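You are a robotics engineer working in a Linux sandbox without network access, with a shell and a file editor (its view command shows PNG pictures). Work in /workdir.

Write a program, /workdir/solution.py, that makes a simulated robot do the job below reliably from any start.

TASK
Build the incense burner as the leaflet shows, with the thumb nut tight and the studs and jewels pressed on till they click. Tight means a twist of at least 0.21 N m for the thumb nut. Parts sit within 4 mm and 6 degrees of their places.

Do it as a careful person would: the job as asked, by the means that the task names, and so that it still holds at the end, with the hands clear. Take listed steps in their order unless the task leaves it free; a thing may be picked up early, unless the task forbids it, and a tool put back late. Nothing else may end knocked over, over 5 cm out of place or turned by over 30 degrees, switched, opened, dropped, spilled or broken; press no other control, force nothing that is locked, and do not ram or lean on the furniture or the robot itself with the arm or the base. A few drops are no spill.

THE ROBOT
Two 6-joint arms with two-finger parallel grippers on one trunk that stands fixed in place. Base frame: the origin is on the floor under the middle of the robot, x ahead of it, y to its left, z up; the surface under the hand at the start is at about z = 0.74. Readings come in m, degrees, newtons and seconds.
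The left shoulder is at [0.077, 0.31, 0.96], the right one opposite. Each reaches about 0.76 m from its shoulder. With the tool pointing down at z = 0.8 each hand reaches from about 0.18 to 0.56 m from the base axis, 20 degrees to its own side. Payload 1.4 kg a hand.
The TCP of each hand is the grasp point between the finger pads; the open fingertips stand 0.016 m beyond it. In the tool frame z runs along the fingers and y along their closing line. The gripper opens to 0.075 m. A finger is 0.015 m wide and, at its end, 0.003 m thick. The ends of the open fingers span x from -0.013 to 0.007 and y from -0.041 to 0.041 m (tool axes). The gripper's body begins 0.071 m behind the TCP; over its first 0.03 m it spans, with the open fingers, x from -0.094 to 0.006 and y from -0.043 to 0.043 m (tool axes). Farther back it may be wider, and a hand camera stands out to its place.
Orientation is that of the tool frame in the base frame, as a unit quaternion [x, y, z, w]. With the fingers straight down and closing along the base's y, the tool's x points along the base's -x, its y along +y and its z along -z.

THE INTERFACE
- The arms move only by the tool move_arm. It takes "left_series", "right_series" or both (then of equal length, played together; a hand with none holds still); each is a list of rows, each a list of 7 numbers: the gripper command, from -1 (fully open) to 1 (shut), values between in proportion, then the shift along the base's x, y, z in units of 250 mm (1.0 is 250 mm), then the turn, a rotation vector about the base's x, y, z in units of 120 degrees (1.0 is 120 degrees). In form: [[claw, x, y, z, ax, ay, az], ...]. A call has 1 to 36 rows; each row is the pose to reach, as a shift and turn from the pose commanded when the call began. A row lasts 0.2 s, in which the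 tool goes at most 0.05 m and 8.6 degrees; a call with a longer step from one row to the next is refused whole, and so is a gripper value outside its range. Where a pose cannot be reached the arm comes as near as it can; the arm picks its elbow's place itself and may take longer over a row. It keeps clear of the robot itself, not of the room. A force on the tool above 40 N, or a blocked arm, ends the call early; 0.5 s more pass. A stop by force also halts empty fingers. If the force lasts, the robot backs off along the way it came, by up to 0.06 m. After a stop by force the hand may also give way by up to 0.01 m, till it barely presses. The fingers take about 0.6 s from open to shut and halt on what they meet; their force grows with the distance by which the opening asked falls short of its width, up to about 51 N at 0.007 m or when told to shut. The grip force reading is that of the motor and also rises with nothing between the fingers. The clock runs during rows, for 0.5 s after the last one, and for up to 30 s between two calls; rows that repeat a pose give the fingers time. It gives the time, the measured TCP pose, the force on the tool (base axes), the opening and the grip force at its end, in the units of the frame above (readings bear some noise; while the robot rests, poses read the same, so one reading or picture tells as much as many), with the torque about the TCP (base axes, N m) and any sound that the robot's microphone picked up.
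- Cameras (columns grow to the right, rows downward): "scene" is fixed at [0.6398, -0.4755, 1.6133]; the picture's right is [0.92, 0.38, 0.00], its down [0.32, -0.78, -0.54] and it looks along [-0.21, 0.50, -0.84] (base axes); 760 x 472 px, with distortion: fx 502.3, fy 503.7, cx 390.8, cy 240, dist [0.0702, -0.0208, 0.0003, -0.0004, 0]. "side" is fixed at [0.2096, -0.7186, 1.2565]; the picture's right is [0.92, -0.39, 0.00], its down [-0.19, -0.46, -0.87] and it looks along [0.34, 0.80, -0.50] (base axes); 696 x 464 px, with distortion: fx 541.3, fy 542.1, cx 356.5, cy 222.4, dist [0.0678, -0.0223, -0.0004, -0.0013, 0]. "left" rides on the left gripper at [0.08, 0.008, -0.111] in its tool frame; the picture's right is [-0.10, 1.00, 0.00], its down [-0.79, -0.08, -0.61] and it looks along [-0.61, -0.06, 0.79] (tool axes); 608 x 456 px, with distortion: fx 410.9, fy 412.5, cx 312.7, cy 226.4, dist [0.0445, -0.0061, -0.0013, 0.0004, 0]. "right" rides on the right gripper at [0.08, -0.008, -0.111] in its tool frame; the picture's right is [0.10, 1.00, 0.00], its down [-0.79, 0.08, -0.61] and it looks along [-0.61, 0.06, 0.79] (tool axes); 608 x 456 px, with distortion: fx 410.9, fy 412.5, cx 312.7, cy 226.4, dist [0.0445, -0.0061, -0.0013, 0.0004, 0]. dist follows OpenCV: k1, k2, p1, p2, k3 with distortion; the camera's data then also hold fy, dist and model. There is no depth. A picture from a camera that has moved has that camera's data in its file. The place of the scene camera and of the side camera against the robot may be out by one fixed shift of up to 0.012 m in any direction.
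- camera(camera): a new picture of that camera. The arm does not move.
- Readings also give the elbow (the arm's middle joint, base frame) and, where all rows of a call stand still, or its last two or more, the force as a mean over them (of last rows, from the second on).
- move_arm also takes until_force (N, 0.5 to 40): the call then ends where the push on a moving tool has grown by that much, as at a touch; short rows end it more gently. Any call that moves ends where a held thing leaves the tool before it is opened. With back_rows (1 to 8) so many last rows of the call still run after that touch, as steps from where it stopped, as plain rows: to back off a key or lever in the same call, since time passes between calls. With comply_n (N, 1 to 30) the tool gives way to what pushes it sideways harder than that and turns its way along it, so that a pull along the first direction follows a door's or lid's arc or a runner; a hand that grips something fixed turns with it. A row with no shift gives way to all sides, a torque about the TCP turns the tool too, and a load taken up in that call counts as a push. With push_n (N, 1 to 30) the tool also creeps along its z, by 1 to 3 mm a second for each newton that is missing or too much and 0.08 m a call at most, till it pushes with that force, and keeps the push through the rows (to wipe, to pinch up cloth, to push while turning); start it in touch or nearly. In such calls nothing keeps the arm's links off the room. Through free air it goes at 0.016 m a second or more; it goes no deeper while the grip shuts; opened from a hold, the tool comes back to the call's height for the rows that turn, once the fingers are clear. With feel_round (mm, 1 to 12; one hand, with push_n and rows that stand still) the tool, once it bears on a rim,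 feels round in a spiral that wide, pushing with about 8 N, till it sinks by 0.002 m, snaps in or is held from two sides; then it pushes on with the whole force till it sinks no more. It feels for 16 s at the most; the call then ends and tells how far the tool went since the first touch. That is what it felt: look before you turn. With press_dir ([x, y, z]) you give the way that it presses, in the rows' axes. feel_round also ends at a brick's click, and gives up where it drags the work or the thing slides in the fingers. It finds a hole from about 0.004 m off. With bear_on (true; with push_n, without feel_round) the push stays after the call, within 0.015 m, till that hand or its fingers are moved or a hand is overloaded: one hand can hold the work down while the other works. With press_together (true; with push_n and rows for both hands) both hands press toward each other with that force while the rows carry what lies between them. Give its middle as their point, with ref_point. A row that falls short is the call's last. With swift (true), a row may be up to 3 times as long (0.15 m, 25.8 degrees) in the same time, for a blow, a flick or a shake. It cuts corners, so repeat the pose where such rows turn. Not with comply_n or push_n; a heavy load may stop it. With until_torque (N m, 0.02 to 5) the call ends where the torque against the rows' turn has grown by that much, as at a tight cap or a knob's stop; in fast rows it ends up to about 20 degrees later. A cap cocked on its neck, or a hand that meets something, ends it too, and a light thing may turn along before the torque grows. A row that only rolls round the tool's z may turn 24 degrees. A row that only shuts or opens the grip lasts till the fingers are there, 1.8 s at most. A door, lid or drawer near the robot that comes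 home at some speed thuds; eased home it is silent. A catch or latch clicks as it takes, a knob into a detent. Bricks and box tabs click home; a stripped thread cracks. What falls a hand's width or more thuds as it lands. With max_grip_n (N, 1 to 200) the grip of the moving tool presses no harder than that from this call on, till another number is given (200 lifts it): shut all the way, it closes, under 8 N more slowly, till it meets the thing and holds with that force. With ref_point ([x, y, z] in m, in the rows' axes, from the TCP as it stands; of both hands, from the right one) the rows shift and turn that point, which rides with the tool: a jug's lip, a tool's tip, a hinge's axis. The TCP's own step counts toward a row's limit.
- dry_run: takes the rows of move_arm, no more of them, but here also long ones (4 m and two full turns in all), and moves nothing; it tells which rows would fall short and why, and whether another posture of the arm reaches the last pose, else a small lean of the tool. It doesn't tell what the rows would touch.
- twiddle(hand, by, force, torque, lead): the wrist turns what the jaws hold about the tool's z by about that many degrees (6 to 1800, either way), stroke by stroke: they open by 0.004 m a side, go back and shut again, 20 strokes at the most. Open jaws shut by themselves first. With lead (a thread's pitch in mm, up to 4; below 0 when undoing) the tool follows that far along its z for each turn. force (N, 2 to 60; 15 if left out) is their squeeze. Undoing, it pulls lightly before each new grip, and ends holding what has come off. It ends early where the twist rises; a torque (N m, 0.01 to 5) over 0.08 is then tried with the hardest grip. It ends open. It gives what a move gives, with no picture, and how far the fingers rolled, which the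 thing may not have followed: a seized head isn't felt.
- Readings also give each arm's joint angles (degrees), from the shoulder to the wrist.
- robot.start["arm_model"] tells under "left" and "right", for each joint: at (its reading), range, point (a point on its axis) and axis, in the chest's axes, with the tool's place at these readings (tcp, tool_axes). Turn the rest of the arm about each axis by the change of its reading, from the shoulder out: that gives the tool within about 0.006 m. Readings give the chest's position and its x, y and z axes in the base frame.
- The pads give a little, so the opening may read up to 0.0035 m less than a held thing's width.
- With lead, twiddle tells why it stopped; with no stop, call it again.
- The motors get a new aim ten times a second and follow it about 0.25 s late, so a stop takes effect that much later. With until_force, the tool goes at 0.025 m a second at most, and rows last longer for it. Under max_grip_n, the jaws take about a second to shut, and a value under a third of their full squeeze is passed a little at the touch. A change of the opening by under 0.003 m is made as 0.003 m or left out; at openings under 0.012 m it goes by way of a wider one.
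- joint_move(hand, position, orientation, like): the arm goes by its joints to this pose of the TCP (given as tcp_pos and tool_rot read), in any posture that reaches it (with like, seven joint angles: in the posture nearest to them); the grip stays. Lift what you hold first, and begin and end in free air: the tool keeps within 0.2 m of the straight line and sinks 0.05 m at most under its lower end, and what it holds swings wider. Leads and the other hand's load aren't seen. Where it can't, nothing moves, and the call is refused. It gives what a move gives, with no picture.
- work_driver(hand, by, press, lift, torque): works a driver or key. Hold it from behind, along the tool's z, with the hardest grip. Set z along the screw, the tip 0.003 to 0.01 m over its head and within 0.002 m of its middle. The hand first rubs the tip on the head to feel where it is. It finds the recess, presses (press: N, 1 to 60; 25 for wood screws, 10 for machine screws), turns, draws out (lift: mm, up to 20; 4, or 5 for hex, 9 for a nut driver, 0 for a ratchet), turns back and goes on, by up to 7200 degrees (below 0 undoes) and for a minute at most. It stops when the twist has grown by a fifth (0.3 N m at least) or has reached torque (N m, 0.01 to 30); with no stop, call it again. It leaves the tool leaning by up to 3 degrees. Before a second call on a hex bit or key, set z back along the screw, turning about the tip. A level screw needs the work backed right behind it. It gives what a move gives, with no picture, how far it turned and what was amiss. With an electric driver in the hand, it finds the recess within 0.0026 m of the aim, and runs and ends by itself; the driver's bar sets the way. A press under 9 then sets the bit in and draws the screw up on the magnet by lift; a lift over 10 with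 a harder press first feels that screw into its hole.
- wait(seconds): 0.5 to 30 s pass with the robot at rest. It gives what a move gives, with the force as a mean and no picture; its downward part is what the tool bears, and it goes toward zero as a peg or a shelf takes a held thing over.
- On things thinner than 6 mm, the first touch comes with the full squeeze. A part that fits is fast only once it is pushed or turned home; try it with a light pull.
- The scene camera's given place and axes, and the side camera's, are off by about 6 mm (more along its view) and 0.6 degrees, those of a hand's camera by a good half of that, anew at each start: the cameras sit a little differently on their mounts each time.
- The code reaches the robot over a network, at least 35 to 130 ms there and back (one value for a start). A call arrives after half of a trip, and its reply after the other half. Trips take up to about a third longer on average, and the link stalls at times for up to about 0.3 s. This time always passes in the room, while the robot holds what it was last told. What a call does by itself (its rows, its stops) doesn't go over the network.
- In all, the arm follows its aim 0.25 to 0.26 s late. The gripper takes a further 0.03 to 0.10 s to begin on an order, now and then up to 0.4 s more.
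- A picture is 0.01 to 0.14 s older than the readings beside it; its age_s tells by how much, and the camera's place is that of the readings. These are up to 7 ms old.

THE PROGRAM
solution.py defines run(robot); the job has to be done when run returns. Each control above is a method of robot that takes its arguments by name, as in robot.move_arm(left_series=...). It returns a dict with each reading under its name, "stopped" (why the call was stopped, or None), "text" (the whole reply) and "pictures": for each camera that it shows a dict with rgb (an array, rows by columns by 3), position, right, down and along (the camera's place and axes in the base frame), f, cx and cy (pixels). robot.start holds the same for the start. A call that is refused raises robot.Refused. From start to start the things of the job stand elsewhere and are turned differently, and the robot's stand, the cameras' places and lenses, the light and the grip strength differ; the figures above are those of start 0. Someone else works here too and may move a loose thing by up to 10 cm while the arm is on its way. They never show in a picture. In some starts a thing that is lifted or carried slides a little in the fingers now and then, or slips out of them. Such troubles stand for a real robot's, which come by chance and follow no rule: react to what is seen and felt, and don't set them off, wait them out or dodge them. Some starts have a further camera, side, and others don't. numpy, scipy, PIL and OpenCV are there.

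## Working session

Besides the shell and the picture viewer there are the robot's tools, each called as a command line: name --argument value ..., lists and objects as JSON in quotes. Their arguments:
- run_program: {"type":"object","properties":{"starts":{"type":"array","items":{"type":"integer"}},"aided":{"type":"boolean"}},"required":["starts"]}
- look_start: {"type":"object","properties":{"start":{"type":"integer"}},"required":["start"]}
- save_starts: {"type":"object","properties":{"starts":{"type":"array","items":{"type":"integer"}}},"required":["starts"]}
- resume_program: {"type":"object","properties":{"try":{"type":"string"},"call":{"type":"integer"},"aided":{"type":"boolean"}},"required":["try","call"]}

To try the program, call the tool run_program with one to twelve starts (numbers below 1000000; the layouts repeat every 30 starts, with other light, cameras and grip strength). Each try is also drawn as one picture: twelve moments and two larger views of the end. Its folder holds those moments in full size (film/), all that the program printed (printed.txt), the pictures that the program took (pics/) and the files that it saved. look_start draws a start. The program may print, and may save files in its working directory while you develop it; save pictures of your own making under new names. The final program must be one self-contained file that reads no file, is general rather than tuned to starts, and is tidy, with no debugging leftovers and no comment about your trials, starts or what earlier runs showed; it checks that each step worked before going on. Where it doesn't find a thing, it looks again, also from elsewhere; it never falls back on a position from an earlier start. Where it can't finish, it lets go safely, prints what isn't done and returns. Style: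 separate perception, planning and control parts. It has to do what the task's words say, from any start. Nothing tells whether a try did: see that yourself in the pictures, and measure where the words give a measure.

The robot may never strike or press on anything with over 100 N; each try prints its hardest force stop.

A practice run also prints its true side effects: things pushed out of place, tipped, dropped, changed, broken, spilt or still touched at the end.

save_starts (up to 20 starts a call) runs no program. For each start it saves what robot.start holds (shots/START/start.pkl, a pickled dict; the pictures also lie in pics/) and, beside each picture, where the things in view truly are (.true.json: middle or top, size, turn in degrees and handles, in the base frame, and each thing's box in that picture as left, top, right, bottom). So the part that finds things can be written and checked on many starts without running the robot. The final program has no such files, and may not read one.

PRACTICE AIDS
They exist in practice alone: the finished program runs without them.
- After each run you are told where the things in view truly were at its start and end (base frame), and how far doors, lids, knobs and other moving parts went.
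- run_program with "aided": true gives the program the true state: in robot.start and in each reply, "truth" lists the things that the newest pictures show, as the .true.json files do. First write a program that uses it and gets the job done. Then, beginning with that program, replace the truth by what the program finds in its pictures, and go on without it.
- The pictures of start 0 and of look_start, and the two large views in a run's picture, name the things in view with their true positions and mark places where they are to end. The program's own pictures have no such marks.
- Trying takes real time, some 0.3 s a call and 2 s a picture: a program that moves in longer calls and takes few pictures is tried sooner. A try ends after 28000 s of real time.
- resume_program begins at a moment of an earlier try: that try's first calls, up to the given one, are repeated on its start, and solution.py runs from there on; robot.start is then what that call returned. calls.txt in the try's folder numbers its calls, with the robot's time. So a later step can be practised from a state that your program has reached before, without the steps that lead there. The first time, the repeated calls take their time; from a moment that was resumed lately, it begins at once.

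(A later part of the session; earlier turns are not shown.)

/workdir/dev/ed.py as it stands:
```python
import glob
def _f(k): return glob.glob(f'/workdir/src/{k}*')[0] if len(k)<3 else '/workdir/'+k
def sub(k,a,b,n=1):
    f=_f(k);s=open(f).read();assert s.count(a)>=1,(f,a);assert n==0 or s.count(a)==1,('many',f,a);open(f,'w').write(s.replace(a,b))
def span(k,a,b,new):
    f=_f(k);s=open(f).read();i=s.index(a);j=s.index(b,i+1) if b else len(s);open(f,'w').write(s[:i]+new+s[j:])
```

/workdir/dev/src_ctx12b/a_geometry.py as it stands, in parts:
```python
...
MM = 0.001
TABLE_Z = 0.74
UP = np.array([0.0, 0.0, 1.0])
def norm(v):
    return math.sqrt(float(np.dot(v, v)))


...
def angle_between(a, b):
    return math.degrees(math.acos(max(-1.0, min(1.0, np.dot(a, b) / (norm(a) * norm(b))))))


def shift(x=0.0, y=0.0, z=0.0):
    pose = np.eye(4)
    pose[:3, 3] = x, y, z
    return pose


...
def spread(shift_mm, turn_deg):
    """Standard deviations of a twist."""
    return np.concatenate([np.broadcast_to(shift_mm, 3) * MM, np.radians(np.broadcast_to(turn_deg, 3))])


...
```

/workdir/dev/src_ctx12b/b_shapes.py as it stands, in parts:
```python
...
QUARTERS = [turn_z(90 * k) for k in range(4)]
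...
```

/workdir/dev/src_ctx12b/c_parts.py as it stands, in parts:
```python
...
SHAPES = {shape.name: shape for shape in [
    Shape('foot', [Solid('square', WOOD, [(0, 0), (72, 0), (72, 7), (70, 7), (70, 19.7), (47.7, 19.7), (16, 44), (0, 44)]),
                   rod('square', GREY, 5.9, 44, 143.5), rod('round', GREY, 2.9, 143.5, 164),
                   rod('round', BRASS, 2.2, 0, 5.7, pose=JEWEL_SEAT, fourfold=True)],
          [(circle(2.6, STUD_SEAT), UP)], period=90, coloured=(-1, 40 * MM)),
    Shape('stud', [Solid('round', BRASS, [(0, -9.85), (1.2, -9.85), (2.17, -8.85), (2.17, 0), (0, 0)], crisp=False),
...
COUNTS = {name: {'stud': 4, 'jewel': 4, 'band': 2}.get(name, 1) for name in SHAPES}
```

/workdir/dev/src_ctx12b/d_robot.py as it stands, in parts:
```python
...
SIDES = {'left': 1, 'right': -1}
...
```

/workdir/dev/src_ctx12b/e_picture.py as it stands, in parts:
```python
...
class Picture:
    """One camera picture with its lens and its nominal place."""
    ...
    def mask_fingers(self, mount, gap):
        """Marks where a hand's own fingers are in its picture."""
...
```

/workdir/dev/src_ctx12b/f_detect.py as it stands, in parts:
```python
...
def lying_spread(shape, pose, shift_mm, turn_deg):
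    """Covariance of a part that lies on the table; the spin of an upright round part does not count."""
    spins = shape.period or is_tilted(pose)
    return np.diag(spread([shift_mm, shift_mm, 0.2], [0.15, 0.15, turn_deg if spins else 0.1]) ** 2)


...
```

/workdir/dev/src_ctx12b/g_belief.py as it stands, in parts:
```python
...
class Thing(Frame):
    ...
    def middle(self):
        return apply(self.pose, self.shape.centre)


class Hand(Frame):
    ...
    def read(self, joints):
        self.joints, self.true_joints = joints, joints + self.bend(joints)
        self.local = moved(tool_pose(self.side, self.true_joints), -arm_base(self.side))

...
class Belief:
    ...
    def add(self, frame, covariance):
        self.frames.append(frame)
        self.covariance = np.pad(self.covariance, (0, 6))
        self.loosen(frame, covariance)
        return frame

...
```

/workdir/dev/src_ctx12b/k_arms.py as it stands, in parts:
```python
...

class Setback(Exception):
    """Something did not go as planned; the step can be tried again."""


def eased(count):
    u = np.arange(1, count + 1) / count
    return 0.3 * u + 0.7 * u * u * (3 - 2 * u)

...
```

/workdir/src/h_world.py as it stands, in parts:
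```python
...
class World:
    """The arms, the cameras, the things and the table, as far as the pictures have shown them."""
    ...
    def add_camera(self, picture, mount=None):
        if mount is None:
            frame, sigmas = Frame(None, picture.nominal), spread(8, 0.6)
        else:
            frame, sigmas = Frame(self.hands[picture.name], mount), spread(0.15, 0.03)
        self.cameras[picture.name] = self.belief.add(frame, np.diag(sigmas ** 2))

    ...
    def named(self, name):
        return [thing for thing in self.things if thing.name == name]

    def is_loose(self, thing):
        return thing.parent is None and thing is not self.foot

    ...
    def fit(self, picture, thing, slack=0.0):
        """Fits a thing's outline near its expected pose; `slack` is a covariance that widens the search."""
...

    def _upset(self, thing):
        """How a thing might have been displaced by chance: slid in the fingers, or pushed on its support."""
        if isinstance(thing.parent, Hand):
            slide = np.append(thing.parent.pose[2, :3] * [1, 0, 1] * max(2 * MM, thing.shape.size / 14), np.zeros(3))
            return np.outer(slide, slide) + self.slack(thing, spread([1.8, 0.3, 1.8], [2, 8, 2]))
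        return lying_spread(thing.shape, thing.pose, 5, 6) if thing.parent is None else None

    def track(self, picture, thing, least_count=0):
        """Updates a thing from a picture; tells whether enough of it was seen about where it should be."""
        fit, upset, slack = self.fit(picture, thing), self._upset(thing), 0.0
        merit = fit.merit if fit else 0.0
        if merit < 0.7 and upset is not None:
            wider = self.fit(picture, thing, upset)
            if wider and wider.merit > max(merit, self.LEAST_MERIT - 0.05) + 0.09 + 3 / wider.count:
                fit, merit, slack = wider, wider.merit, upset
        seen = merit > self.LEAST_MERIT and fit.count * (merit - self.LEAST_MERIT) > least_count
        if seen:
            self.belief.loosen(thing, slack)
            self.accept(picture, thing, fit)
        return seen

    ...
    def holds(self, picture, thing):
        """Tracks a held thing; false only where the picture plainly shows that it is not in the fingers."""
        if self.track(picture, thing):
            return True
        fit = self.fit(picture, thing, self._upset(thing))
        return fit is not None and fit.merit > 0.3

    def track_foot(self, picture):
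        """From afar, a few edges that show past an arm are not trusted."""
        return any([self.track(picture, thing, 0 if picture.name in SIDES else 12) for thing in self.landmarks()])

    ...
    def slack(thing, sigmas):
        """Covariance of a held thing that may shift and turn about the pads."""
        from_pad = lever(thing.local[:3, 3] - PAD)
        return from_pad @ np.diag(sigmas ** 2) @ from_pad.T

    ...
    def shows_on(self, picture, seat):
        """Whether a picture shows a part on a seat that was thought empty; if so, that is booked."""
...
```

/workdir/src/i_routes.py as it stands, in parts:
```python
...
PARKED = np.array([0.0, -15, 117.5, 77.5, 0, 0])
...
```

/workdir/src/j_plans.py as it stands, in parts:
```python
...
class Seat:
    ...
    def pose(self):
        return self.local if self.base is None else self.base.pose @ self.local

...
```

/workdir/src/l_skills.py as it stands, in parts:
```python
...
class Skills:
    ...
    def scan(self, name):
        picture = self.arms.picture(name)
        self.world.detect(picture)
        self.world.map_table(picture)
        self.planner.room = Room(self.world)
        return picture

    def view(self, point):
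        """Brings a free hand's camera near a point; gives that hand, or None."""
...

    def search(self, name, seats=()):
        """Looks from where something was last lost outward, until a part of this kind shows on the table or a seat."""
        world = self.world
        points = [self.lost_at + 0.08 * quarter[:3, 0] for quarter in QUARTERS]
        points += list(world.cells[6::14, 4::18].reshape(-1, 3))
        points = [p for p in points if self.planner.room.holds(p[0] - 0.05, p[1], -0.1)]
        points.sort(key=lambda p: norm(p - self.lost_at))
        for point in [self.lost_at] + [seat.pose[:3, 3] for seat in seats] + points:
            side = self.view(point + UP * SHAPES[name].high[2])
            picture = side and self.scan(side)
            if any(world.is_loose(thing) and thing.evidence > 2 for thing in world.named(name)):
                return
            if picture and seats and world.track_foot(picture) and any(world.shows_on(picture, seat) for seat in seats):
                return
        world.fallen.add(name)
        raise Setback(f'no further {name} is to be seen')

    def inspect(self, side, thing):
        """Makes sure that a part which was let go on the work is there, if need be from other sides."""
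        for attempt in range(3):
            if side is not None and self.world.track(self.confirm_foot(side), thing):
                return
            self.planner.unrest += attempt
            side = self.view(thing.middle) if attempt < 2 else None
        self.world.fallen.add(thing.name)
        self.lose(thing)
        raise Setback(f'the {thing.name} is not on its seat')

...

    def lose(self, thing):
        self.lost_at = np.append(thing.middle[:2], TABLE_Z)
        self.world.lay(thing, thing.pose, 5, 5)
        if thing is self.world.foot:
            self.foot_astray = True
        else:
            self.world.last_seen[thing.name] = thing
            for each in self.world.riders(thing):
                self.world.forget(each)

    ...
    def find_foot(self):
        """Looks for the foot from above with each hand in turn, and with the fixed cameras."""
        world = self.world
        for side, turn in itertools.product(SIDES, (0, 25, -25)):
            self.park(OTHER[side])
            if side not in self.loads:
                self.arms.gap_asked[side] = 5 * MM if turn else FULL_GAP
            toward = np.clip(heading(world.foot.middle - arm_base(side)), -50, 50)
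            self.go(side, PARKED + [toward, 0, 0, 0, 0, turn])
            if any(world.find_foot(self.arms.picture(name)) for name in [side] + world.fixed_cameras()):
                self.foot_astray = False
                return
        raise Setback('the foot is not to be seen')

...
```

View /workdir/dev/v.png

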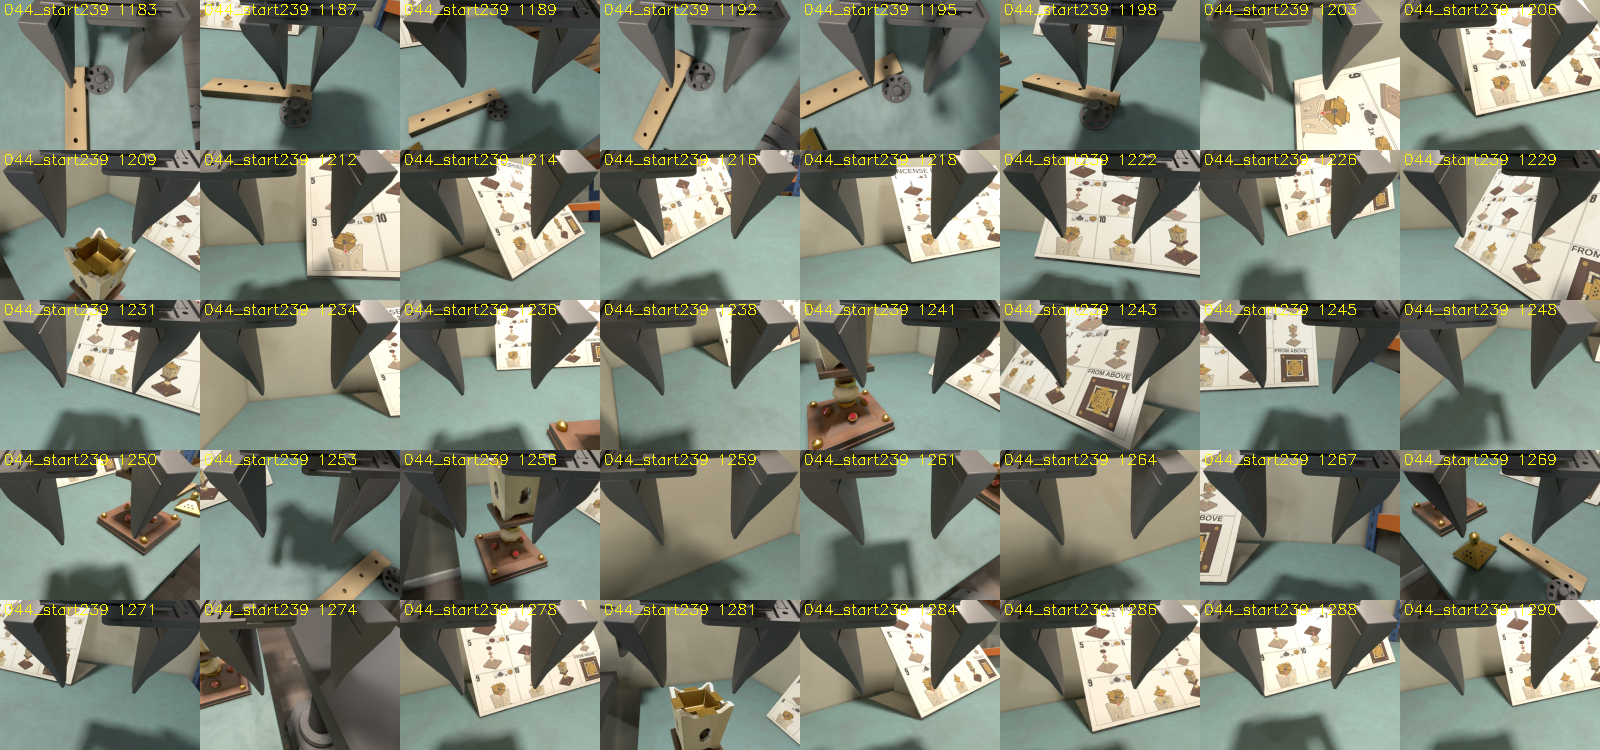

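```bash
cd /workdir; L=$(awk '/camera/{print $1}' runs/044_start237/calls.txt | awk 'NR>2 && NR<=42' | paste -sd,); H=150 python dev/v.py 8 044s237:$L; cat src/f_detect.py
```

```text
# =============================================================================
# Perception: finding parts on the table
# =============================================================================

WORK_AREA = np.array([[0.14, -0.64], [0.84, 0.78]])

# Where each material lies in (log red/green, log blue/green), counted from the table's colour.
MATERIAL_CHROMA = {
    TABLE: [(-0.2, 0.06), (0.03, 0.03), (0.02, -0.05), (-0.2, -0.15)],
    BRASS: [(0.12, -0.36), (0.22, -1.6), (1.0, -1.6), (0.52, -0.62), (0.3, -0.42)],
    WOOD: [(0.36, -0.1), (0.58, -0.12), (0.8, -0.5), (0.68, -0.48), (0.5, -0.24)],
    CREAM: [(0.24, -0.16), (0.33, -0.16), (0.5, -0.48), (0.38, -0.46), (0.2, -0.27)],
    RED: [(0.75, 0.1), (2.4, 0.4), (2.4, -0.6), (0.95, -0.45)],
    GREY: [(0.14, 0.03), (0.3, 0.03), (0.3, -0.07), (0.14, -0.05)],
}

# How a part may lie: the angle of its axis from the vertical; the later ones only after a fall.
USUAL_TILTS = {'stud': (145, 90)}
FALLEN_TILTS = {'stud': (63,), 'jewel': (90, 128, 180), 'band': (90,), 'bead': (45, 90), 'neck': (45, 180),
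                'capital': (40, 139, 180), 'nut': (40, 90, 180), 'body': (83.7, 180), 'liner': (62, 180),
                'grate': (127, 180), 'lid': (58, 119)}


def _likeness_table():
    layers = []
    for corners in MATERIAL_CHROMA.values():
        outside = np.ones((300, 300), np.uint8)
        cv2.fillPoly(outside, [np.round((np.array(corners) + [0.5, 2.0]) * 100).astype(np.int32)], 0)
        layers.append(np.exp(-0.5 * (cv2.distanceTransform(outside, cv2.DIST_L2, 5) / 4.5) ** 2))
    return np.stack(layers, -1)


LIKENESS = _likeness_table()


def resting(shape, tilt, yaw):
    """The pose of a part that lies on the table with its middle over the origin."""
    pose = turn_z(yaw) @ turn_y(tilt)
    middle = apply(pose, shape.centre)
    return moved(pose, [-middle[0], -middle[1], TABLE_Z - apply(pose, np.concatenate(shape.hulls))[:, 2].min()])


def is_tilted(pose):
    return abs(pose[2, 2]) < 0.98


def lying_spread(shape, pose, shift_mm, turn_deg):
    """Covariance of a part that lies on the table; the spin of an upright round part does not count."""
    spins = shape.period or is_tilted(pose)
    return np.diag(spread([shift_mm, shift_mm, 0.2], [0.15, 0.15, turn_deg if spins else 0.1]) ** 2)


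class TableView:
    """What a picture shows of the table top, in terms of materials."""

    DIRECTIONS = np.array([[math.cos(a), math.sin(a)] for a in np.arange(12) * math.pi / 6])

    def __init__(self, picture, camera, blocked):
        self.picture, self.camera = picture, camera
        self.pixels = np.stack(np.meshgrid(np.arange(picture.width), np.arange(picture.height)), -1)
        self.rays = cv2.resize(picture.rays(self.pixels[::4, ::4] + 1.5), (picture.width, picture.height))
        ground = self.ground(self.rays)
        self.open = picture.shows(apply(inverse(camera), ground)) & ~blocked
        self.within = ((ground[..., :2] > WORK_AREA[0]) & (ground[..., :2] < WORK_AREA[1])).all(-1)
        logs = np.log(picture.rgb + 6)
        chroma = logs[..., ::2] - logs[..., 1:2]
        sample = chroma[self.open & self.within & (chroma[..., 0] < -0.07) & (np.abs(chroma[..., 1]) < 0.2)][::7]
        table = np.zeros(2)
        if len(sample) > 100:
            table = np.median(sample[sample[:, 0] < np.percentile(sample[:, 0], 15) + 0.08], 0)
        cells = np.clip((chroma - table + [0.505, 2.005]) * 100, 0, 299).astype(int)
        self.likeness = LIKENESS[cells[..., 1], cells[..., 0]]
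        glare = 0.8 * (picture.rgb[..., 0] > 240)
        for material in (BRASS, CREAM, GREY):
            self.likeness[..., material] = np.maximum(self.likeness[..., material], glare)
        red, brass = self.likeness[..., RED], self.likeness[..., BRASS]
        self.gem = np.maximum(red, brass * cv2.dilate(red, np.ones((15, 15), np.uint8)))

    def ground(self, rays, level=TABLE_Z):
        sight = rays @ self.camera[:3, :3].T
        return self.camera[:3, 3] + sight * (level - self.camera[2, 3]) / np.minimum(sight[..., 2:], -0.02)

    def to_pixels(self, points):
        return self.picture.project(apply(inverse(self.camera), points))

    def material(self, shape, tilt):
        return self.gem if shape.name == 'jewel' and tilt < 45 else self.likeness[..., shape.solids[0].colour]

    def colour_scores(self, material, clouds):
        """For each placed cloud: is it filled with the material, and is there bare table round it?"""
        pixels = self.to_pixels(clouds)
        hull = np.take_along_axis(pixels, (pixels @ self.DIRECTIONS.T).argmax(1)[..., None], 1)
        middle = (hull.max(1, keepdims=True) + hull.min(1, keepdims=True)) / 2
        border = np.concatenate([hull, (hull + np.roll(hull, 1, 1)) / 2], 1) - middle
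        rings = ((material, np.concatenate([0.82 * border, 0.55 * border], 1)),
                 (self.likeness[..., TABLE], 1.12 * border + 2.5 * unit(border)))
        score = 1.0
        for image, offsets in rings:
            valid = self.picture.lookup(self.open, middle + offsets)
            total = (self.picture.lookup(image, middle + offsets) * valid).sum(1)
            score = score * total / np.maximum(valid.sum(1), 0.65 * valid.shape[1])
        return score

    def colour_score(self, shape, pose):
        material = self.material(shape, angle_between(pose[:3, 2], UP))
        return float(self.colour_scores(material, apply(pose, shape.bulk)[None])[0])

    def places(self, shape, rest, rays):
        """The shifts that bring a resting part's bulk onto each ray."""
        cloud = apply(rest, shape.bulk)
        middle = (cloud.min(0) + cloud.max(0)) / 2
        return self.ground(rays, middle[2]) - middle

    def proposals(self, shape, tilt, wanted):
        """Pairs of a resting pose and a ray on which the colours suggest a part of this shape."""
        material = self.material(shape, tilt)
        seeds = self.pixels[self.open & self.within & (cv2.blur(material, (9, 9)) > 0.15)]
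        rays = self.picture.lookup(self.rays, seeds)
        cells = np.round(self.ground(rays)[:, :2] / (min(shape.radius, 0.05) / 5)) @ [1, 4096]
        rays = rays[np.unique(cells, return_index=True)[1]]
        span = shape.period if tilt in (0, 180) else 360
        yaws = np.arange(0, span or 1, 90 if shape.size < 0.02 else 15)
        found = []
        for yaw in yaws if len(rays) else ():
            rest = resting(shape, tilt, yaw)
            places = self.places(shape, rest, rays)
            scores = self.colour_scores(material, places[:, None] + apply(rest, shape.bulk))
            found += [(scores[i], rest, rays[i], places[i]) for i in np.flatnonzero(scores > 0.3)]
        kept = []
        for entry in sorted(found, key=lambda e: -e[0]):
            if len(kept) < wanted and all(norm(entry[3] - other[3]) > shape.radius for other in kept):
                kept.append(entry)
        return [entry[1:3] for entry in kept]

    def silhouette(self, shape, pose, corner, size):
        mask = np.zeros(size, np.uint8)
        for hull in shape.hulls:
            corners = np.round((self.to_pixels(apply(pose, hull)) - corner) * 16).astype(np.int32)
            cv2.fillConvexPoly(mask, cv2.convexHull(corners), 1, cv2.LINE_4, 4)
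        return mask

    def likely_lies(self, shape, tilts, ray):
        """The distinct resting poses, each with its rating and its ray, whose silhouettes best fill a patch of colour."""
        pixel, distance = self.picture.project(ray), norm(self.ground(ray) - self.camera[:3, 3])
        half = int(1.7 * self.picture.focal[0] * shape.size / distance) + 2
        slack, width = half // 3, 2 * half + 1
        patch = np.stack(np.meshgrid(*[np.arange(-half - slack, half + slack + 1)] * 2), -1) + pixel.round()
        likeness = self.picture.lookup(self.likeness, patch) * self.picture.lookup(self.open, patch)[..., None]
        stands_out = likeness[..., [solid.colour for solid in shape.solids]].max(-1) - likeness[..., TABLE]
        found, kept = [], []
        for rest in (resting(shape, tilt, yaw) for tilt in tilts if tilt % 180 for yaw in range(0, 360, 15)):
            mask = self.silhouette(shape, moved(rest, self.places(shape, rest, ray)), pixel - half, (width, width))
            sums = cv2.matchTemplate(stands_out.astype(np.float32), mask.astype(np.float32), cv2.TM_CCORR)
            _, filled, _, place = cv2.minMaxLoc(sums)
            found.append((filled, rest, self.picture.rays(pixel.round() + place - slack)))
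        found.sort(key=lambda entry: -entry[0])
        for filled, rest, through in found:
            if filled > 0.9 * found[0][0] and all(angle_between(rest[:3, 2], other[1][:3, 2]) > 30 for other in kept):
                kept.append((filled / found[0][0], rest, through))
        return kept[:4]

    def score(self, shape, fit):
        """How well a fit agrees with both the edges and the colours."""
        return 0.0 if fit is None else fit.merit * math.sqrt(self.colour_score(shape, self.camera @ fit.pose))

    def bare(self, points):
        """Which points lie where the picture shows nothing but table."""
        local = apply(inverse(self.camera), points)
        clear = self.open & (self.likeness[..., TABLE] > 0.6)
        return self.picture.shows(local) & self.picture.lookup(clear, self.picture.project(local))

    def cover(self, shape, pose):
        """Takes a part that has been recognised out of the search."""
        self.open &= cv2.dilate(self.silhouette(shape, pose, 0, self.open.shape), np.ones((5, 5), np.uint8)) == 0
```

View /workdir/dev/v.png

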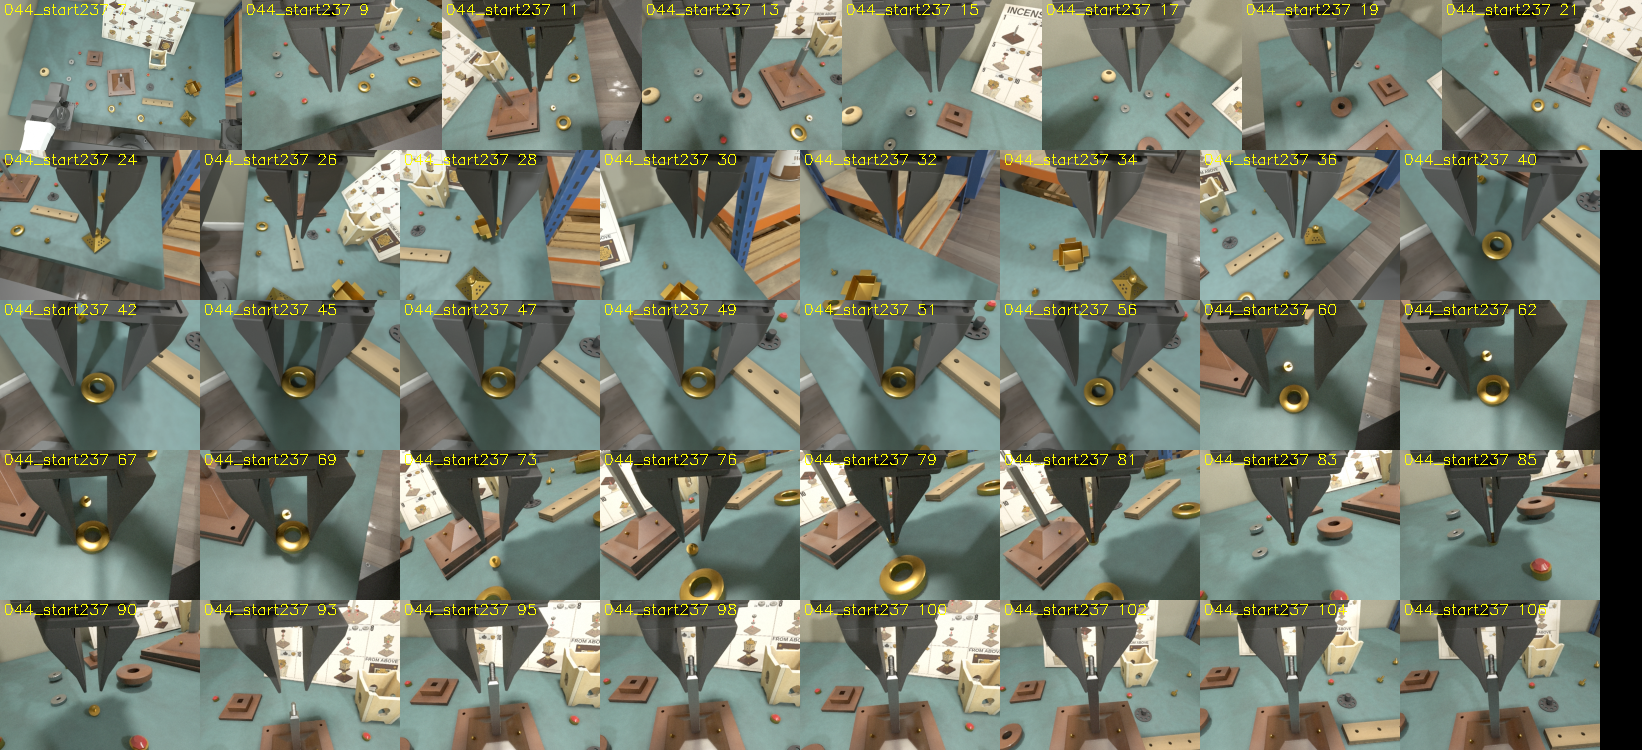

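```bash
cd /workdir; ls runs/03[3-6]_*/log.txt runs/04[03]_*/log.txt | wc -l; cat runs/03[3-6]_*/log.txt runs/04[03]_*/log.txt | grep -o 'SETBACK.*' | sed -E 's/[0-9.]+/N/g; s/left |right //g' | cut -c1-110 | sort | uniq -c | sort -rn | awk '$1>=1' | head -60; grep -h 'survey' runs/03[4-6]_*/log.txt runs/04[03]_*/log.txt | grep -v '\[\]$' | cut -c1-150
```

```text
69
     64 SETBACK there is no room to put the foot down
     63 SETBACK the arm was stopped (stopped in row N (hand): the torque grew by the amount asked; the commanded pose 
     59 SETBACK the foot is not in the fingers
     31 SETBACK the stud is not where it was
     25 SETBACK the foot is not where it was
     25 SETBACK a pose is out of the arm's reach
     16 SETBACK the arm was stopped (stopped in row N (hand): the held thing the tool; the commanded pose is now the m
     15 SETBACK the stud lies another way round
     15 SETBACK no further body is to be seen
     11 SETBACK the arm falls short of its aim
      8 SETBACK the stud has shifted in the fingers
      8 SETBACK the stud cannot be taken as planned
      8 SETBACK the jewel is not where it was
      6 SETBACK the lid does not get to the middle of its seat
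      4 SETBACK the stud does not find its way in
      4 SETBACK the jewel is not in the fingers
      3 SETBACK the stud is not in the fingers
      3 SETBACK the nut is not where it was
      3 SETBACK the foot does not get down to the table
      3 SETBACK the arm was stopped (stopped in row N (hand): the arm was blocked; the commanded pose is now the measu
      2 SETBACK the neck is not where it was
      2 SETBACK the liner is not where it was
      2 SETBACK the jewel is not on its seat
      2 SETBACK the jewel has missed its seat
      2 SETBACK the jewel cannot be taken as planned
      2 SETBACK the body does not find its way in
      2 SETBACK the bead is not where it was
      2 SETBACK the arm has not arrived
      2 SETBACK no further stud is to be seen
      1 SETBACK the washer is not where it was
      1 SETBACK the stud has missed its seat
      1 SETBACK the nut is not on its seat
      1 SETBACK the liner is not in the fingers
      1 SETBACK the liner cannot be taken
      1 SETBACK the lid is not where it was
      1 SETBACK the lid does not get down to the table
      1 SETBACK the jewel lies another way round
      1 SETBACK the jewel does not get down to the table
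      1 SETBACK the jewel does not find its way in
      1 SETBACK the grate does not get to the middle of its seat
      1 SETBACK the capital is not where it was
      1 SETBACK the body is not where it was
      1 SETBACK the band does not go down
      1 SETBACK the arm was stopped (stopped in row N (hand): the force on the tool passed its limit at N N (the readi
      1 SETBACK the arm was stopped (stopped in row N (hand): the arm was blocked (forearm on something outside); the 
      1 SETBACK no further neck is to be seen
      1 SETBACK could not fit N more stud: there is no room to put the foot down
      1 SETBACK could not fit N more stud: the stud lies another way round
      1 SETBACK could not fit N more stud: the liner cannot be taken
      1 SETBACK could not fit N more stud: the foot is not in the fingers
      1 SETBACK could not fit N more nut: a pose is out of the arm's reach
      1 SETBACK could not fit N more jewel: there is no room to put the foot down
      1 SETBACK could not fit N more jewel: the jewel is not in the fingers
      1 SETBACK could not fit N more jewel: the foot is not in the fingers
      1 SETBACK could not fit N more body: no further body is to be seen
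      1 SETBACK could not fit N more band: there is no room to put the foot down
      1 SETBACK could not fit N more band: the foot is not where it was
      1 SETBACK could not fit N more band: the foot is not in the fingers
```

```bash
cd /workdir; grep -n "^def \|^class \|    def " src/e_picture.py; sed -n '/^def fit_outline/,/^def [a-eg-z]/p' src/e_picture.py | head -90; grep -n "lost_at\|last_seen\|ghosts" src/*.py dev/xlib.py | cut -c1-140
```

```text
6:class Picture:
9:    def __init__(self, name, data):
24:    def project(self, points):
35:    def rays(self, pixels):
43:    def contains(self, pixels, border=2):
46:    def lookup(self, image, pixels):
50:    def mask_fingers(self, mount, gap):
60:    def shows(self, points):
74:    def edge_strength(self, pixels, normals, offsets):
86:def contrast(before, after, brightness):
93:class Outline:
96:    def __init__(self, picture, pose, points, tangents, outward):
106:    def match(self, picture, reach):
118:class Fit:
125:    def __init__(self, picture, outline_at, start, prior, covariance, reaches=(7, 5, 3, 2, 2)):
159:def edge_maps(picture, low, high, tolerance):
179:def search_outline(picture, model, pose, covariance, wanted=3, sigmas=3.0):
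192:    def lattice(sizes, cell):
223:def fit_outline(picture, outline_at, pose, covariance, rounds=3):
239:def find_mount(shots, nominal):
241:    def finger_edges(gap):
def fit_outline(picture, outline_at, pose, covariance, rounds=3):
    """The best fit of a model near a prior pose, or None if too little of it is in view."""
    best, centre, region = None, pose, covariance
    for _ in range(rounds):
        model = outline_at(centre)
        starts = search_outline(picture, model, centre, region) if len(model[0]) >= 12 else []
        fits = [Fit(picture, outline_at, start, pose, covariance) for start in starts]
        fit = max((f for f in fits if f.support > 0), key=lambda f: f.merit, default=None)
        if fit is None or (best is not None and fit.merit < best.merit + 0.015):
            break
        best, centre = fit, fit.pose
        slopes = fit.outline.jacobian[:, :6]
        region = np.linalg.inv(np.linalg.inv(covariance) + slopes.T @ slopes / len(slopes) / 1.2 ** 2)
    return best


def find_mount(shots, nominal):
    """A hand camera's place in the tool's frame, from pictures of the fingers at known gaps."""
    def finger_edges(gap):
        corners = FINGER_OUTLINE[0 if gap > 0.05 else 2:] + [0, gap / 2, 0]
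        lines = [along_polyline(corners * [1, sign, 1], 2.8 * MM) for sign in (-1, 1)]
        points, tangents = (np.concatenate(column) for column in zip(*lines))
        return lambda pose: (points, tangents, 0 * points)

    pose = inverse(nominal)
    covariance = lever(pose[:3, 3]) @ np.diag(spread([3, 2.5, 4], 0.25) ** 2) @ lever(pose[:3, 3]).T
    for picture, gap in shots:
        fit = fit_outline(picture, finger_edges(gap), pose, covariance)
        if fit is not None and fit.support > 0.45:
            pose, covariance = fit.pose, np.linalg.inv(np.linalg.inv(covariance) + fit.information)
    return inverse(pose)


src/h_world.py:31:        self.foot, self.fallen, self.clicked, self.last_seen = None, set(), set(), {}
src/h_world.py:81:    def ghosts(self):
src/h_world.py:83:        return [thing for name, thing in self.last_seen.items() if not self.named(name)]
src/i_routes.py:61:        self.things = [(inverse(thing.pose), thing.shape, thing.middle) for thing in world.things + world.ghosts()
src/l_skills.py:32:        self.lost_at, self.foot_astray = np.array([0.4, 0.0, TABLE_Z]), False
src/l_skills.py:111:        points = [self.lost_at + 0.08 * quarter[:3, 0] for quarter in QUARTERS]
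src/l_skills.py:114:        points.sort(key=lambda p: norm(p - self.lost_at))
src/l_skills.py:115:        for point in [self.lost_at] + [seat.pose[:3, 3] for seat in seats] + points:
src/l_skills.py:141:        self.lost_at = np.append(thing.middle[:2], TABLE_Z)
src/l_skills.py:146:            self.world.last_seen[thing.name] = thing
dev/xlib.py:11:                    o[0].world.__dict__.setdefault('last_seen',{});log('resumed',f);A._book(robot.start);return o
dev/xlib.py:12:    o=restore(glob.glob(LOOSE_CP)[0],robot);A=o[0].skills.arms;o[0].world.__dict__.setdefault('last_seen',{});A._book(robot.s
```

```bash
cd /workdir; PYTHONPATH=dev python - <<'E'
from ed import *
sub('h','''        return [thing for name, thing in self.last_seen.items() if not self.named(name)]
''','''        return [lost for name, lost in self.last_seen.items() if len(self.attested(name)) < COUNTS[name]
                and all(norm(thing.middle - lost.middle) > 0.05 + 2 * lost.shape.size for thing in self.named(name))]
''')
sub('h','''    def is_loose(self, thing):''','''    def attested(self, name):
        return [thing for thing in self.named(name) if thing.evidence > 2 or not self.is_loose(thing)]

    def is_loose(self, thing):''')
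sub('h','''    def _upset(self, thing):
        """How a thing might have been displaced by chance: slid in the fingers, or pushed on its support."""
''','''    def _upsets(self, thing):
        """How a thing might be displaced: slid in the fingers, pushed on the table or, after a fall, propped on something."""
''')
sub('h','''            return np.outer(slide, slide) + self.slack(thing, spread([1.8, 0.3, 1.8], [2, 8, 2]))
        return lying_spread(thing.shape, thing.pose, 5, 6) if thing.parent is None else None
''','''            return [np.outer(slide, slide) + self.slack(thing, spread([1.8, 0.3, 1.8], [2, 8, 2]))]
        if thing.parent is not None:
            return []
        pushed = lying_spread(thing.shape, thing.pose, 5, 6)
        propped = pushed + np.diag(spread([0, 0, 4], [10, 10, 0]) ** 2)
        return [pushed, propped] if thing.name in self.fallen and thing.shape.radius > 12 * MM else [pushed]
''')
sub('h','''        fit, upset, slack = self.fit(picture, thing), self._upset(thing), 0.0
        merit = fit.merit if fit else 0.0
        if merit < 0.7 and upset is not None:
            wider = self.fit(picture, thing, upset)
            if wider and''','''        fit, slack = self.fit(picture, thing), 0.0
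        merit = fit.merit if fit else 0.0
        for upset in self._upsets(thing):
            wider = merit < 0.7 and self.fit(picture, thing, upset)
            if wider and''')
sub('h','self.fit(picture, thing, self._upset(thing))','self.fit(picture, thing, *self._upsets(thing))')
E
cat > dev/prop.py <<'E'
import sys,glob,os,json
for f in sorted(glob.glob('/workdir/src/*.py')): exec(compile(open(f).read(),f,'exec'))
from PIL import Image
np.set_printoptions(precision=1,suppress=True)
print({n:round(s.radius/MM,1) for n,s in SHAPES.items()})
d='/workdir/runs/044_start239'
def pic(n,gap):
    p=glob.glob(f'{d}/pics/{n}_*.png')[0];j=json.load(open(p[:-4]+'.json'));j['rgb']=np.array(Image.open(p).convert('RGB'));P=Picture('side',j)
    m=shift(.08,-.008,-.111);u,_,vt=np.linalg.svd(np.array([[.1,1,0],[-.79,.08,-.61],[-.61,.06,.79]]).T);m[:3,:3]=u@vt
    P.mask_fingers(m,gap);return P
for n,gap in ((1172,.075),(1180,.075),(1183,.075),(1187,.027),(1189,.075),(1192,.075),(1195,.075),(1198,.027)):
    w=World();[h.read(PARKED+[60*SIDES[s],0,0,0,0,0]) for s,h in w.hands.items()];P=pic(n,gap);w.add_camera(P);w.fallen.add('grate')
    t=Thing(SHAPES['grate'],shift(.357,-.342,.74));w.belief.add(t,lying_spread(t.shape,t.pose,3,3));w.things.append(t)
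    out=[]
    for u in [0.]+w._upsets(t):
        f=w.fit(P,t,u);out.append(f and (round(f.merit,2),f.count,round(angle_between((P.nominal@f.pose)[:3,2],UP))))
    print(n,out,w.track(P,t),t.pose[:3,3]/MM,t.pose[:3,2]*57)
E
python dev/prop.py
```

```text
{'foot': np.float64(101.8), 'stud': np.float64(6.9), 'jewel': np.float64(8.0), 'band': np.float64(18.8), 'bead': np.float64(23.8), 'neck': np.float64(27.7), 'capital': np.float64(59.3), 'washer': np.float64(12.9), 'nut': np.float64(14.4), 'body': np.float64(59.8), 'liner': np.float64(46.6), 'grate': np.float64(21.0), 'lid': np.float64(43.1), 'strip': np.float64(81.4)}Traceback (most recent call last):
  File "/workdir/dev/prop.py", line 12, in <module>
    w=World();[h.read(PARKED+[60*SIDES[s],0,0,0,0,0]) for s,h in w.hands.items()];P=pic(n,gap);w.add_camera(P);w.fallen.add('grate')
                                                                                    ~~~^^^^^^^
  File "/workdir/dev/prop.py", line 8, in pic
    p=glob.glob(f'{d}/pics/{n}_*.png')[0];j=json.load(open(p[:-4]+'.json'));j['rgb']=np.array(Image.open(p).convert('RGB'));P=Picture('side',j)
      ~~~~~~~~~~~~~~~~~~~~~~~~~~~~~~~~^^^
IndexError: list index out of range
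```

```bash
cd /workdir; python - <<'E'
s=open('dev/prop.py').read()
s=s.replace("p=glob.glob(f'{d}/pics/{n}_*.png')[0]","calls=[int(l.split()[0]) for l in open(d+'/calls.txt') if 'camera' in l];p=sorted(glob.glob(d+'/pics/*.png'),key=lambda f:int(os.path.basename(f).split('_')[0]))[calls.index(n)-len(calls)]").replace("print({n:round(s.radius/MM,1) for n,s in SHAPES.items()})\n","")
open('dev/prop.py','w').write(s)
E
time python dev/prop.py
```

```text
1172 [(0.42, 186, 0), (0.42, 187, 0), (0.67, 178, 23)] True [ 360.7 -341.3  741.2] [-21.7  -0.1  52.7]
1180 [(0.34, 197, 0), (0.39, 197, 1), (0.67, 196, 20)] True [ 358.8 -339.5  739.7] [-19.6  -1.4  53.5]
1183 [(0.51, 177, 1), (0.5, 169, 1), (0.75, 149, 19)] True [ 358.2 -347.7  742.4] [-18.1   1.9  54. ]
1187 [(0.43, 192, 1), (0.44, 191, 1), (0.51, 192, 11)] False [ 357. -342.  740.] [ 0.  0. 57.]
1189 [(0.43, 192, 1), (0.43, 192, 1), (0.68, 192, 22)] True [ 361.5 -342.1  742.5] [-21.2  -0.3  52.9]
1192 [(0.47, 173, 1), (0.48, 173, 1), (0.7, 151, 18)] True [ 358.9 -347.   740.9] [-17.8   1.   54.1]
1195 [(0.57, 156, 0), (0.57, 156, 0), (0.75, 151, 19)] True [ 359.4 -344.2  740.6] [-18.3   1.9  53.9]
1198 [(0.37, 193, 1), (0.37, 192, 1), (0.63, 196, 22)] True [ 360.9 -342.6  742.8] [-20.7  -1.6  53.1]
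real	0m3.968s
user	0m3.857s
sys	0m0.100s
```

```bash
cd /workdir; PYTHONPATH=dev python - <<'E'
from ed import *
sub('h','''        return [pushed, propped] if thing.name in self.fallen and thing.shape.radius > 12 * MM else [pushed]
''','''        return [pushed] + [propped] * bool(self.is_loose(thing) and thing.name in self.fallen and thing.shape.radius > 12 * MM)
''')
sub('h','''    def _upsets(self, thing):
        """How a thing might be displaced: slid in the fingers, pushed on the table or, after a fall, propped on something."""''','''    def _upsets(self, thing):
        """How a thing might be displaced: slid in the fingers, pushed on the table, or fallen against something."""''')
sub('k','''class Setback(Exception):
    """Something did not go as planned; the step can be tried again."""
''','''class Setback(Exception):
    """Something did not go as planned; the step can be tried again."""


class Missing(Setback):
    """A search of the whole table has not turned up a part."""
''')
sub('l','''        self.lost_at, self.foot_astray = np.array([0.4, 0.0, TABLE_Z]), False
''','''        self.foot_astray = False
''')
span('l','''    def search(self, name, seats=()):''','''    def inspect(''','''    def search(self, name, seats=()):
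        """Looks from where a part was last seen outward, until one more of its kind shows on the table or a seat."""
        world, known = self.world, len(self.world.attested(name))
        last = np.append(world.last_seen[name].middle[:2] if name in world.last_seen else [0.4, 0.0], TABLE_Z)
        points = [last + 0.08 * quarter[:3, 0] for quarter in QUARTERS] + list(world.cells[6::14, 4::18].reshape(-1, 3))
        points = [p for p in points if self.planner.room.holds(p[0] - 0.05, p[1], -0.1)]
        points.sort(key=lambda p: norm(p - last))
        for point in [last] + [seat.pose[:3, 3] for seat in seats] + points:
            picture = self.scan_at(point + UP * SHAPES[name].high[2])
            if len(world.attested(name)) > known:
                return
            if picture and seats and world.track_foot(picture) and any(world.shows_on(picture, seat) for seat in seats):
                return
        world.fallen.add(name)
        raise Missing(f'no further {name} is to be seen')

''')
sub('l','''    def search(self, name, seats=()):''','''    def scan_at(self, point):
        side = self.view(point)
        return side and self.scan(side)

    def search(self, name, seats=()):''')
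sub('l','''        self.lost_at = np.append(thing.middle[:2], TABLE_Z)
''','')
sub('l','''            self.world.last_seen[thing.name] = thing
''','''            if attested:
                self.world.last_seen[thing.name] = thing
''')
sub('l','''    def lose(self, thing):
''','''    def lose(self, thing):
        attested = thing in self.world.attested(thing.name)
''')
E
sed -n '/def scan_at/,/def has_slipped/p' src/l_skills.py | tail -42; cat dev/ed.py; cat dev/xlib.py
```

```text
        """Looks from where a part was last seen outward, until one more of its kind shows on the table or a seat."""
        world, known = self.world, len(self.world.attested(name))
        last = np.append(world.last_seen[name].middle[:2] if name in world.last_seen else [0.4, 0.0], TABLE_Z)
        points = [last + 0.08 * quarter[:3, 0] for quarter in QUARTERS] + list(world.cells[6::14, 4::18].reshape(-1, 3))
        points = [p for p in points if self.planner.room.holds(p[0] - 0.05, p[1], -0.1)]
        points.sort(key=lambda p: norm(p - last))
        for point in [last] + [seat.pose[:3, 3] for seat in seats] + points:
            picture = self.scan_at(point + UP * SHAPES[name].high[2])
            if len(world.attested(name)) > known:
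                return
            if picture and seats and world.track_foot(picture) and any(world.shows_on(picture, seat) for seat in seats):
                return
        world.fallen.add(name)
        raise Missing(f'no further {name} is to be seen')

    def inspect(self, side, thing):
        """Makes sure that a part which was let go on the work is there, if need be from other sides."""
        for attempt in range(3):
            if side is not None and self.world.track(self.confirm_foot(side), thing):
                return
            self.planner.unrest += attempt
            side = self.view(thing.middle) if attempt < 2 else None
        self.world.fallen.add(thing.name)
        self.lose(thing)
        raise Setback(f'the {thing.name} is not on its seat')

    def look(self, side, *things):
        picture = self.arms.picture(side)
        return [self.world.track(picture, thing) for thing in things]

    def lose(self, thing):
        attested = thing in self.world.attested(thing.name)
        self.world.lay(thing, thing.pose, 5, 5)
        if thing is self.world.foot:
            self.foot_astray = True
        else:
            if attested:
                self.world.last_seen[thing.name] = thing
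            for each in self.world.riders(thing):
                self.world.forget(each)

    def has_slipped(self, side):
import glob
def _f(k): return glob.glob(f'/workdir/src/{k}*')[0] if len(k)<3 else '/workdir/'+k
def sub(k,a,b,n=1):
    f=_f(k);s=open(f).read();assert s.count(a)>=1,(f,a);assert n==0 or s.count(a)==1,('many',f,a);open(f,'w').write(s.replace(a,b))
def span(k,a,b,new):
    f=_f(k);s=open(f).read();i=s.index(a);j=s.index(b,i+1) if b else len(s);open(f,'w').write(s[:i]+new+s[j:])
Skills.foot_astray=False
def resume(robot):
    import glob
    for d in sorted(glob.glob('/workdir/runs/*/cp'),reverse=True):
        for f in glob.glob(d+'/*.pkl'):
            if abs(float(f[:-4].split('_t')[-1] if '_t' in os.path.basename(f) else -9)-robot.start['t'])<3:
                try: o=restore(f,robot)
                except Exception: continue
                A=o[0].skills.arms
                if all(norm(A.read[h][:3,3]-robot.start[h+'_tcp_pos'])<.004 for h in SIDES):
                    o[0].world.__dict__.setdefault('last_seen',{});log('resumed',f);A._book(robot.start);return o
    o=restore(glob.glob(LOOSE_CP)[0],robot);A=o[0].skills.arms;o[0].world.__dict__.setdefault('last_seen',{});A._book(robot.start)
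    for h in SIDES: A._start_afresh(h);A.gap_asked[h]=A.world.hands[h].gap
    o[0].world.fallen.add('body');return o
LOOSE_CP='/workdir/runs/040_start202/cp/1001*'
def go_on(robot,last=99,first=0):
    LEAFLET[:]=LEAFLET[first:last]
    if robot.start['t']>1:
        job=resume(robot)[0];A=job.skills.arms
        if not hasattr(A,'push'): A.push={s:np.zeros(3) for s in SIDES};A.commanded=dict(A.aim);job.nut_tight=True
    else:
        job=Job(robot);job.skills.survey()
    job.build();return job
```

```bash
cd /workdir; grep -h '## survey' runs/03[4-6]_*/log.txt runs/04[03]_*/log.txt | grep -o "('[a-z]*', [0-9])" | sort | uniq -c | sort -k3 | head -20; grep -n "^COUNTS" src/*.py; grep -h -c '## survey' runs/03[4-6]_*/log.txt runs/04[03]_*/log.txt | sort | uniq -c
```

```text
      1 ('jewel', 1)
      2 ('nut', 2)
      1 ('jewel', 3)
      3 ('stud', 3)
      2 ('stud', 4)
      5 ('jewel', 4)
      1 ('lid', 5)
      1 ('liner', 5)
      1 ('nut', 5)
      3 ('foot', 5)
      3 ('stud', 5)
      4 ('body', 5)
      5 ('neck', 5)
      6 ('jewel', 5)
      1 ('liner', 6)
      1 ('strip', 6)
      2 ('foot', 6)
      4 ('jewel', 6)
      5 ('lid', 6)
      7 ('stud', 6)
src/c_parts.py:42:COUNTS = {name: {'stud': 4, 'jewel': 4, 'band': 2}.get(name, 1) for name in SHAPES}
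     60 1
```

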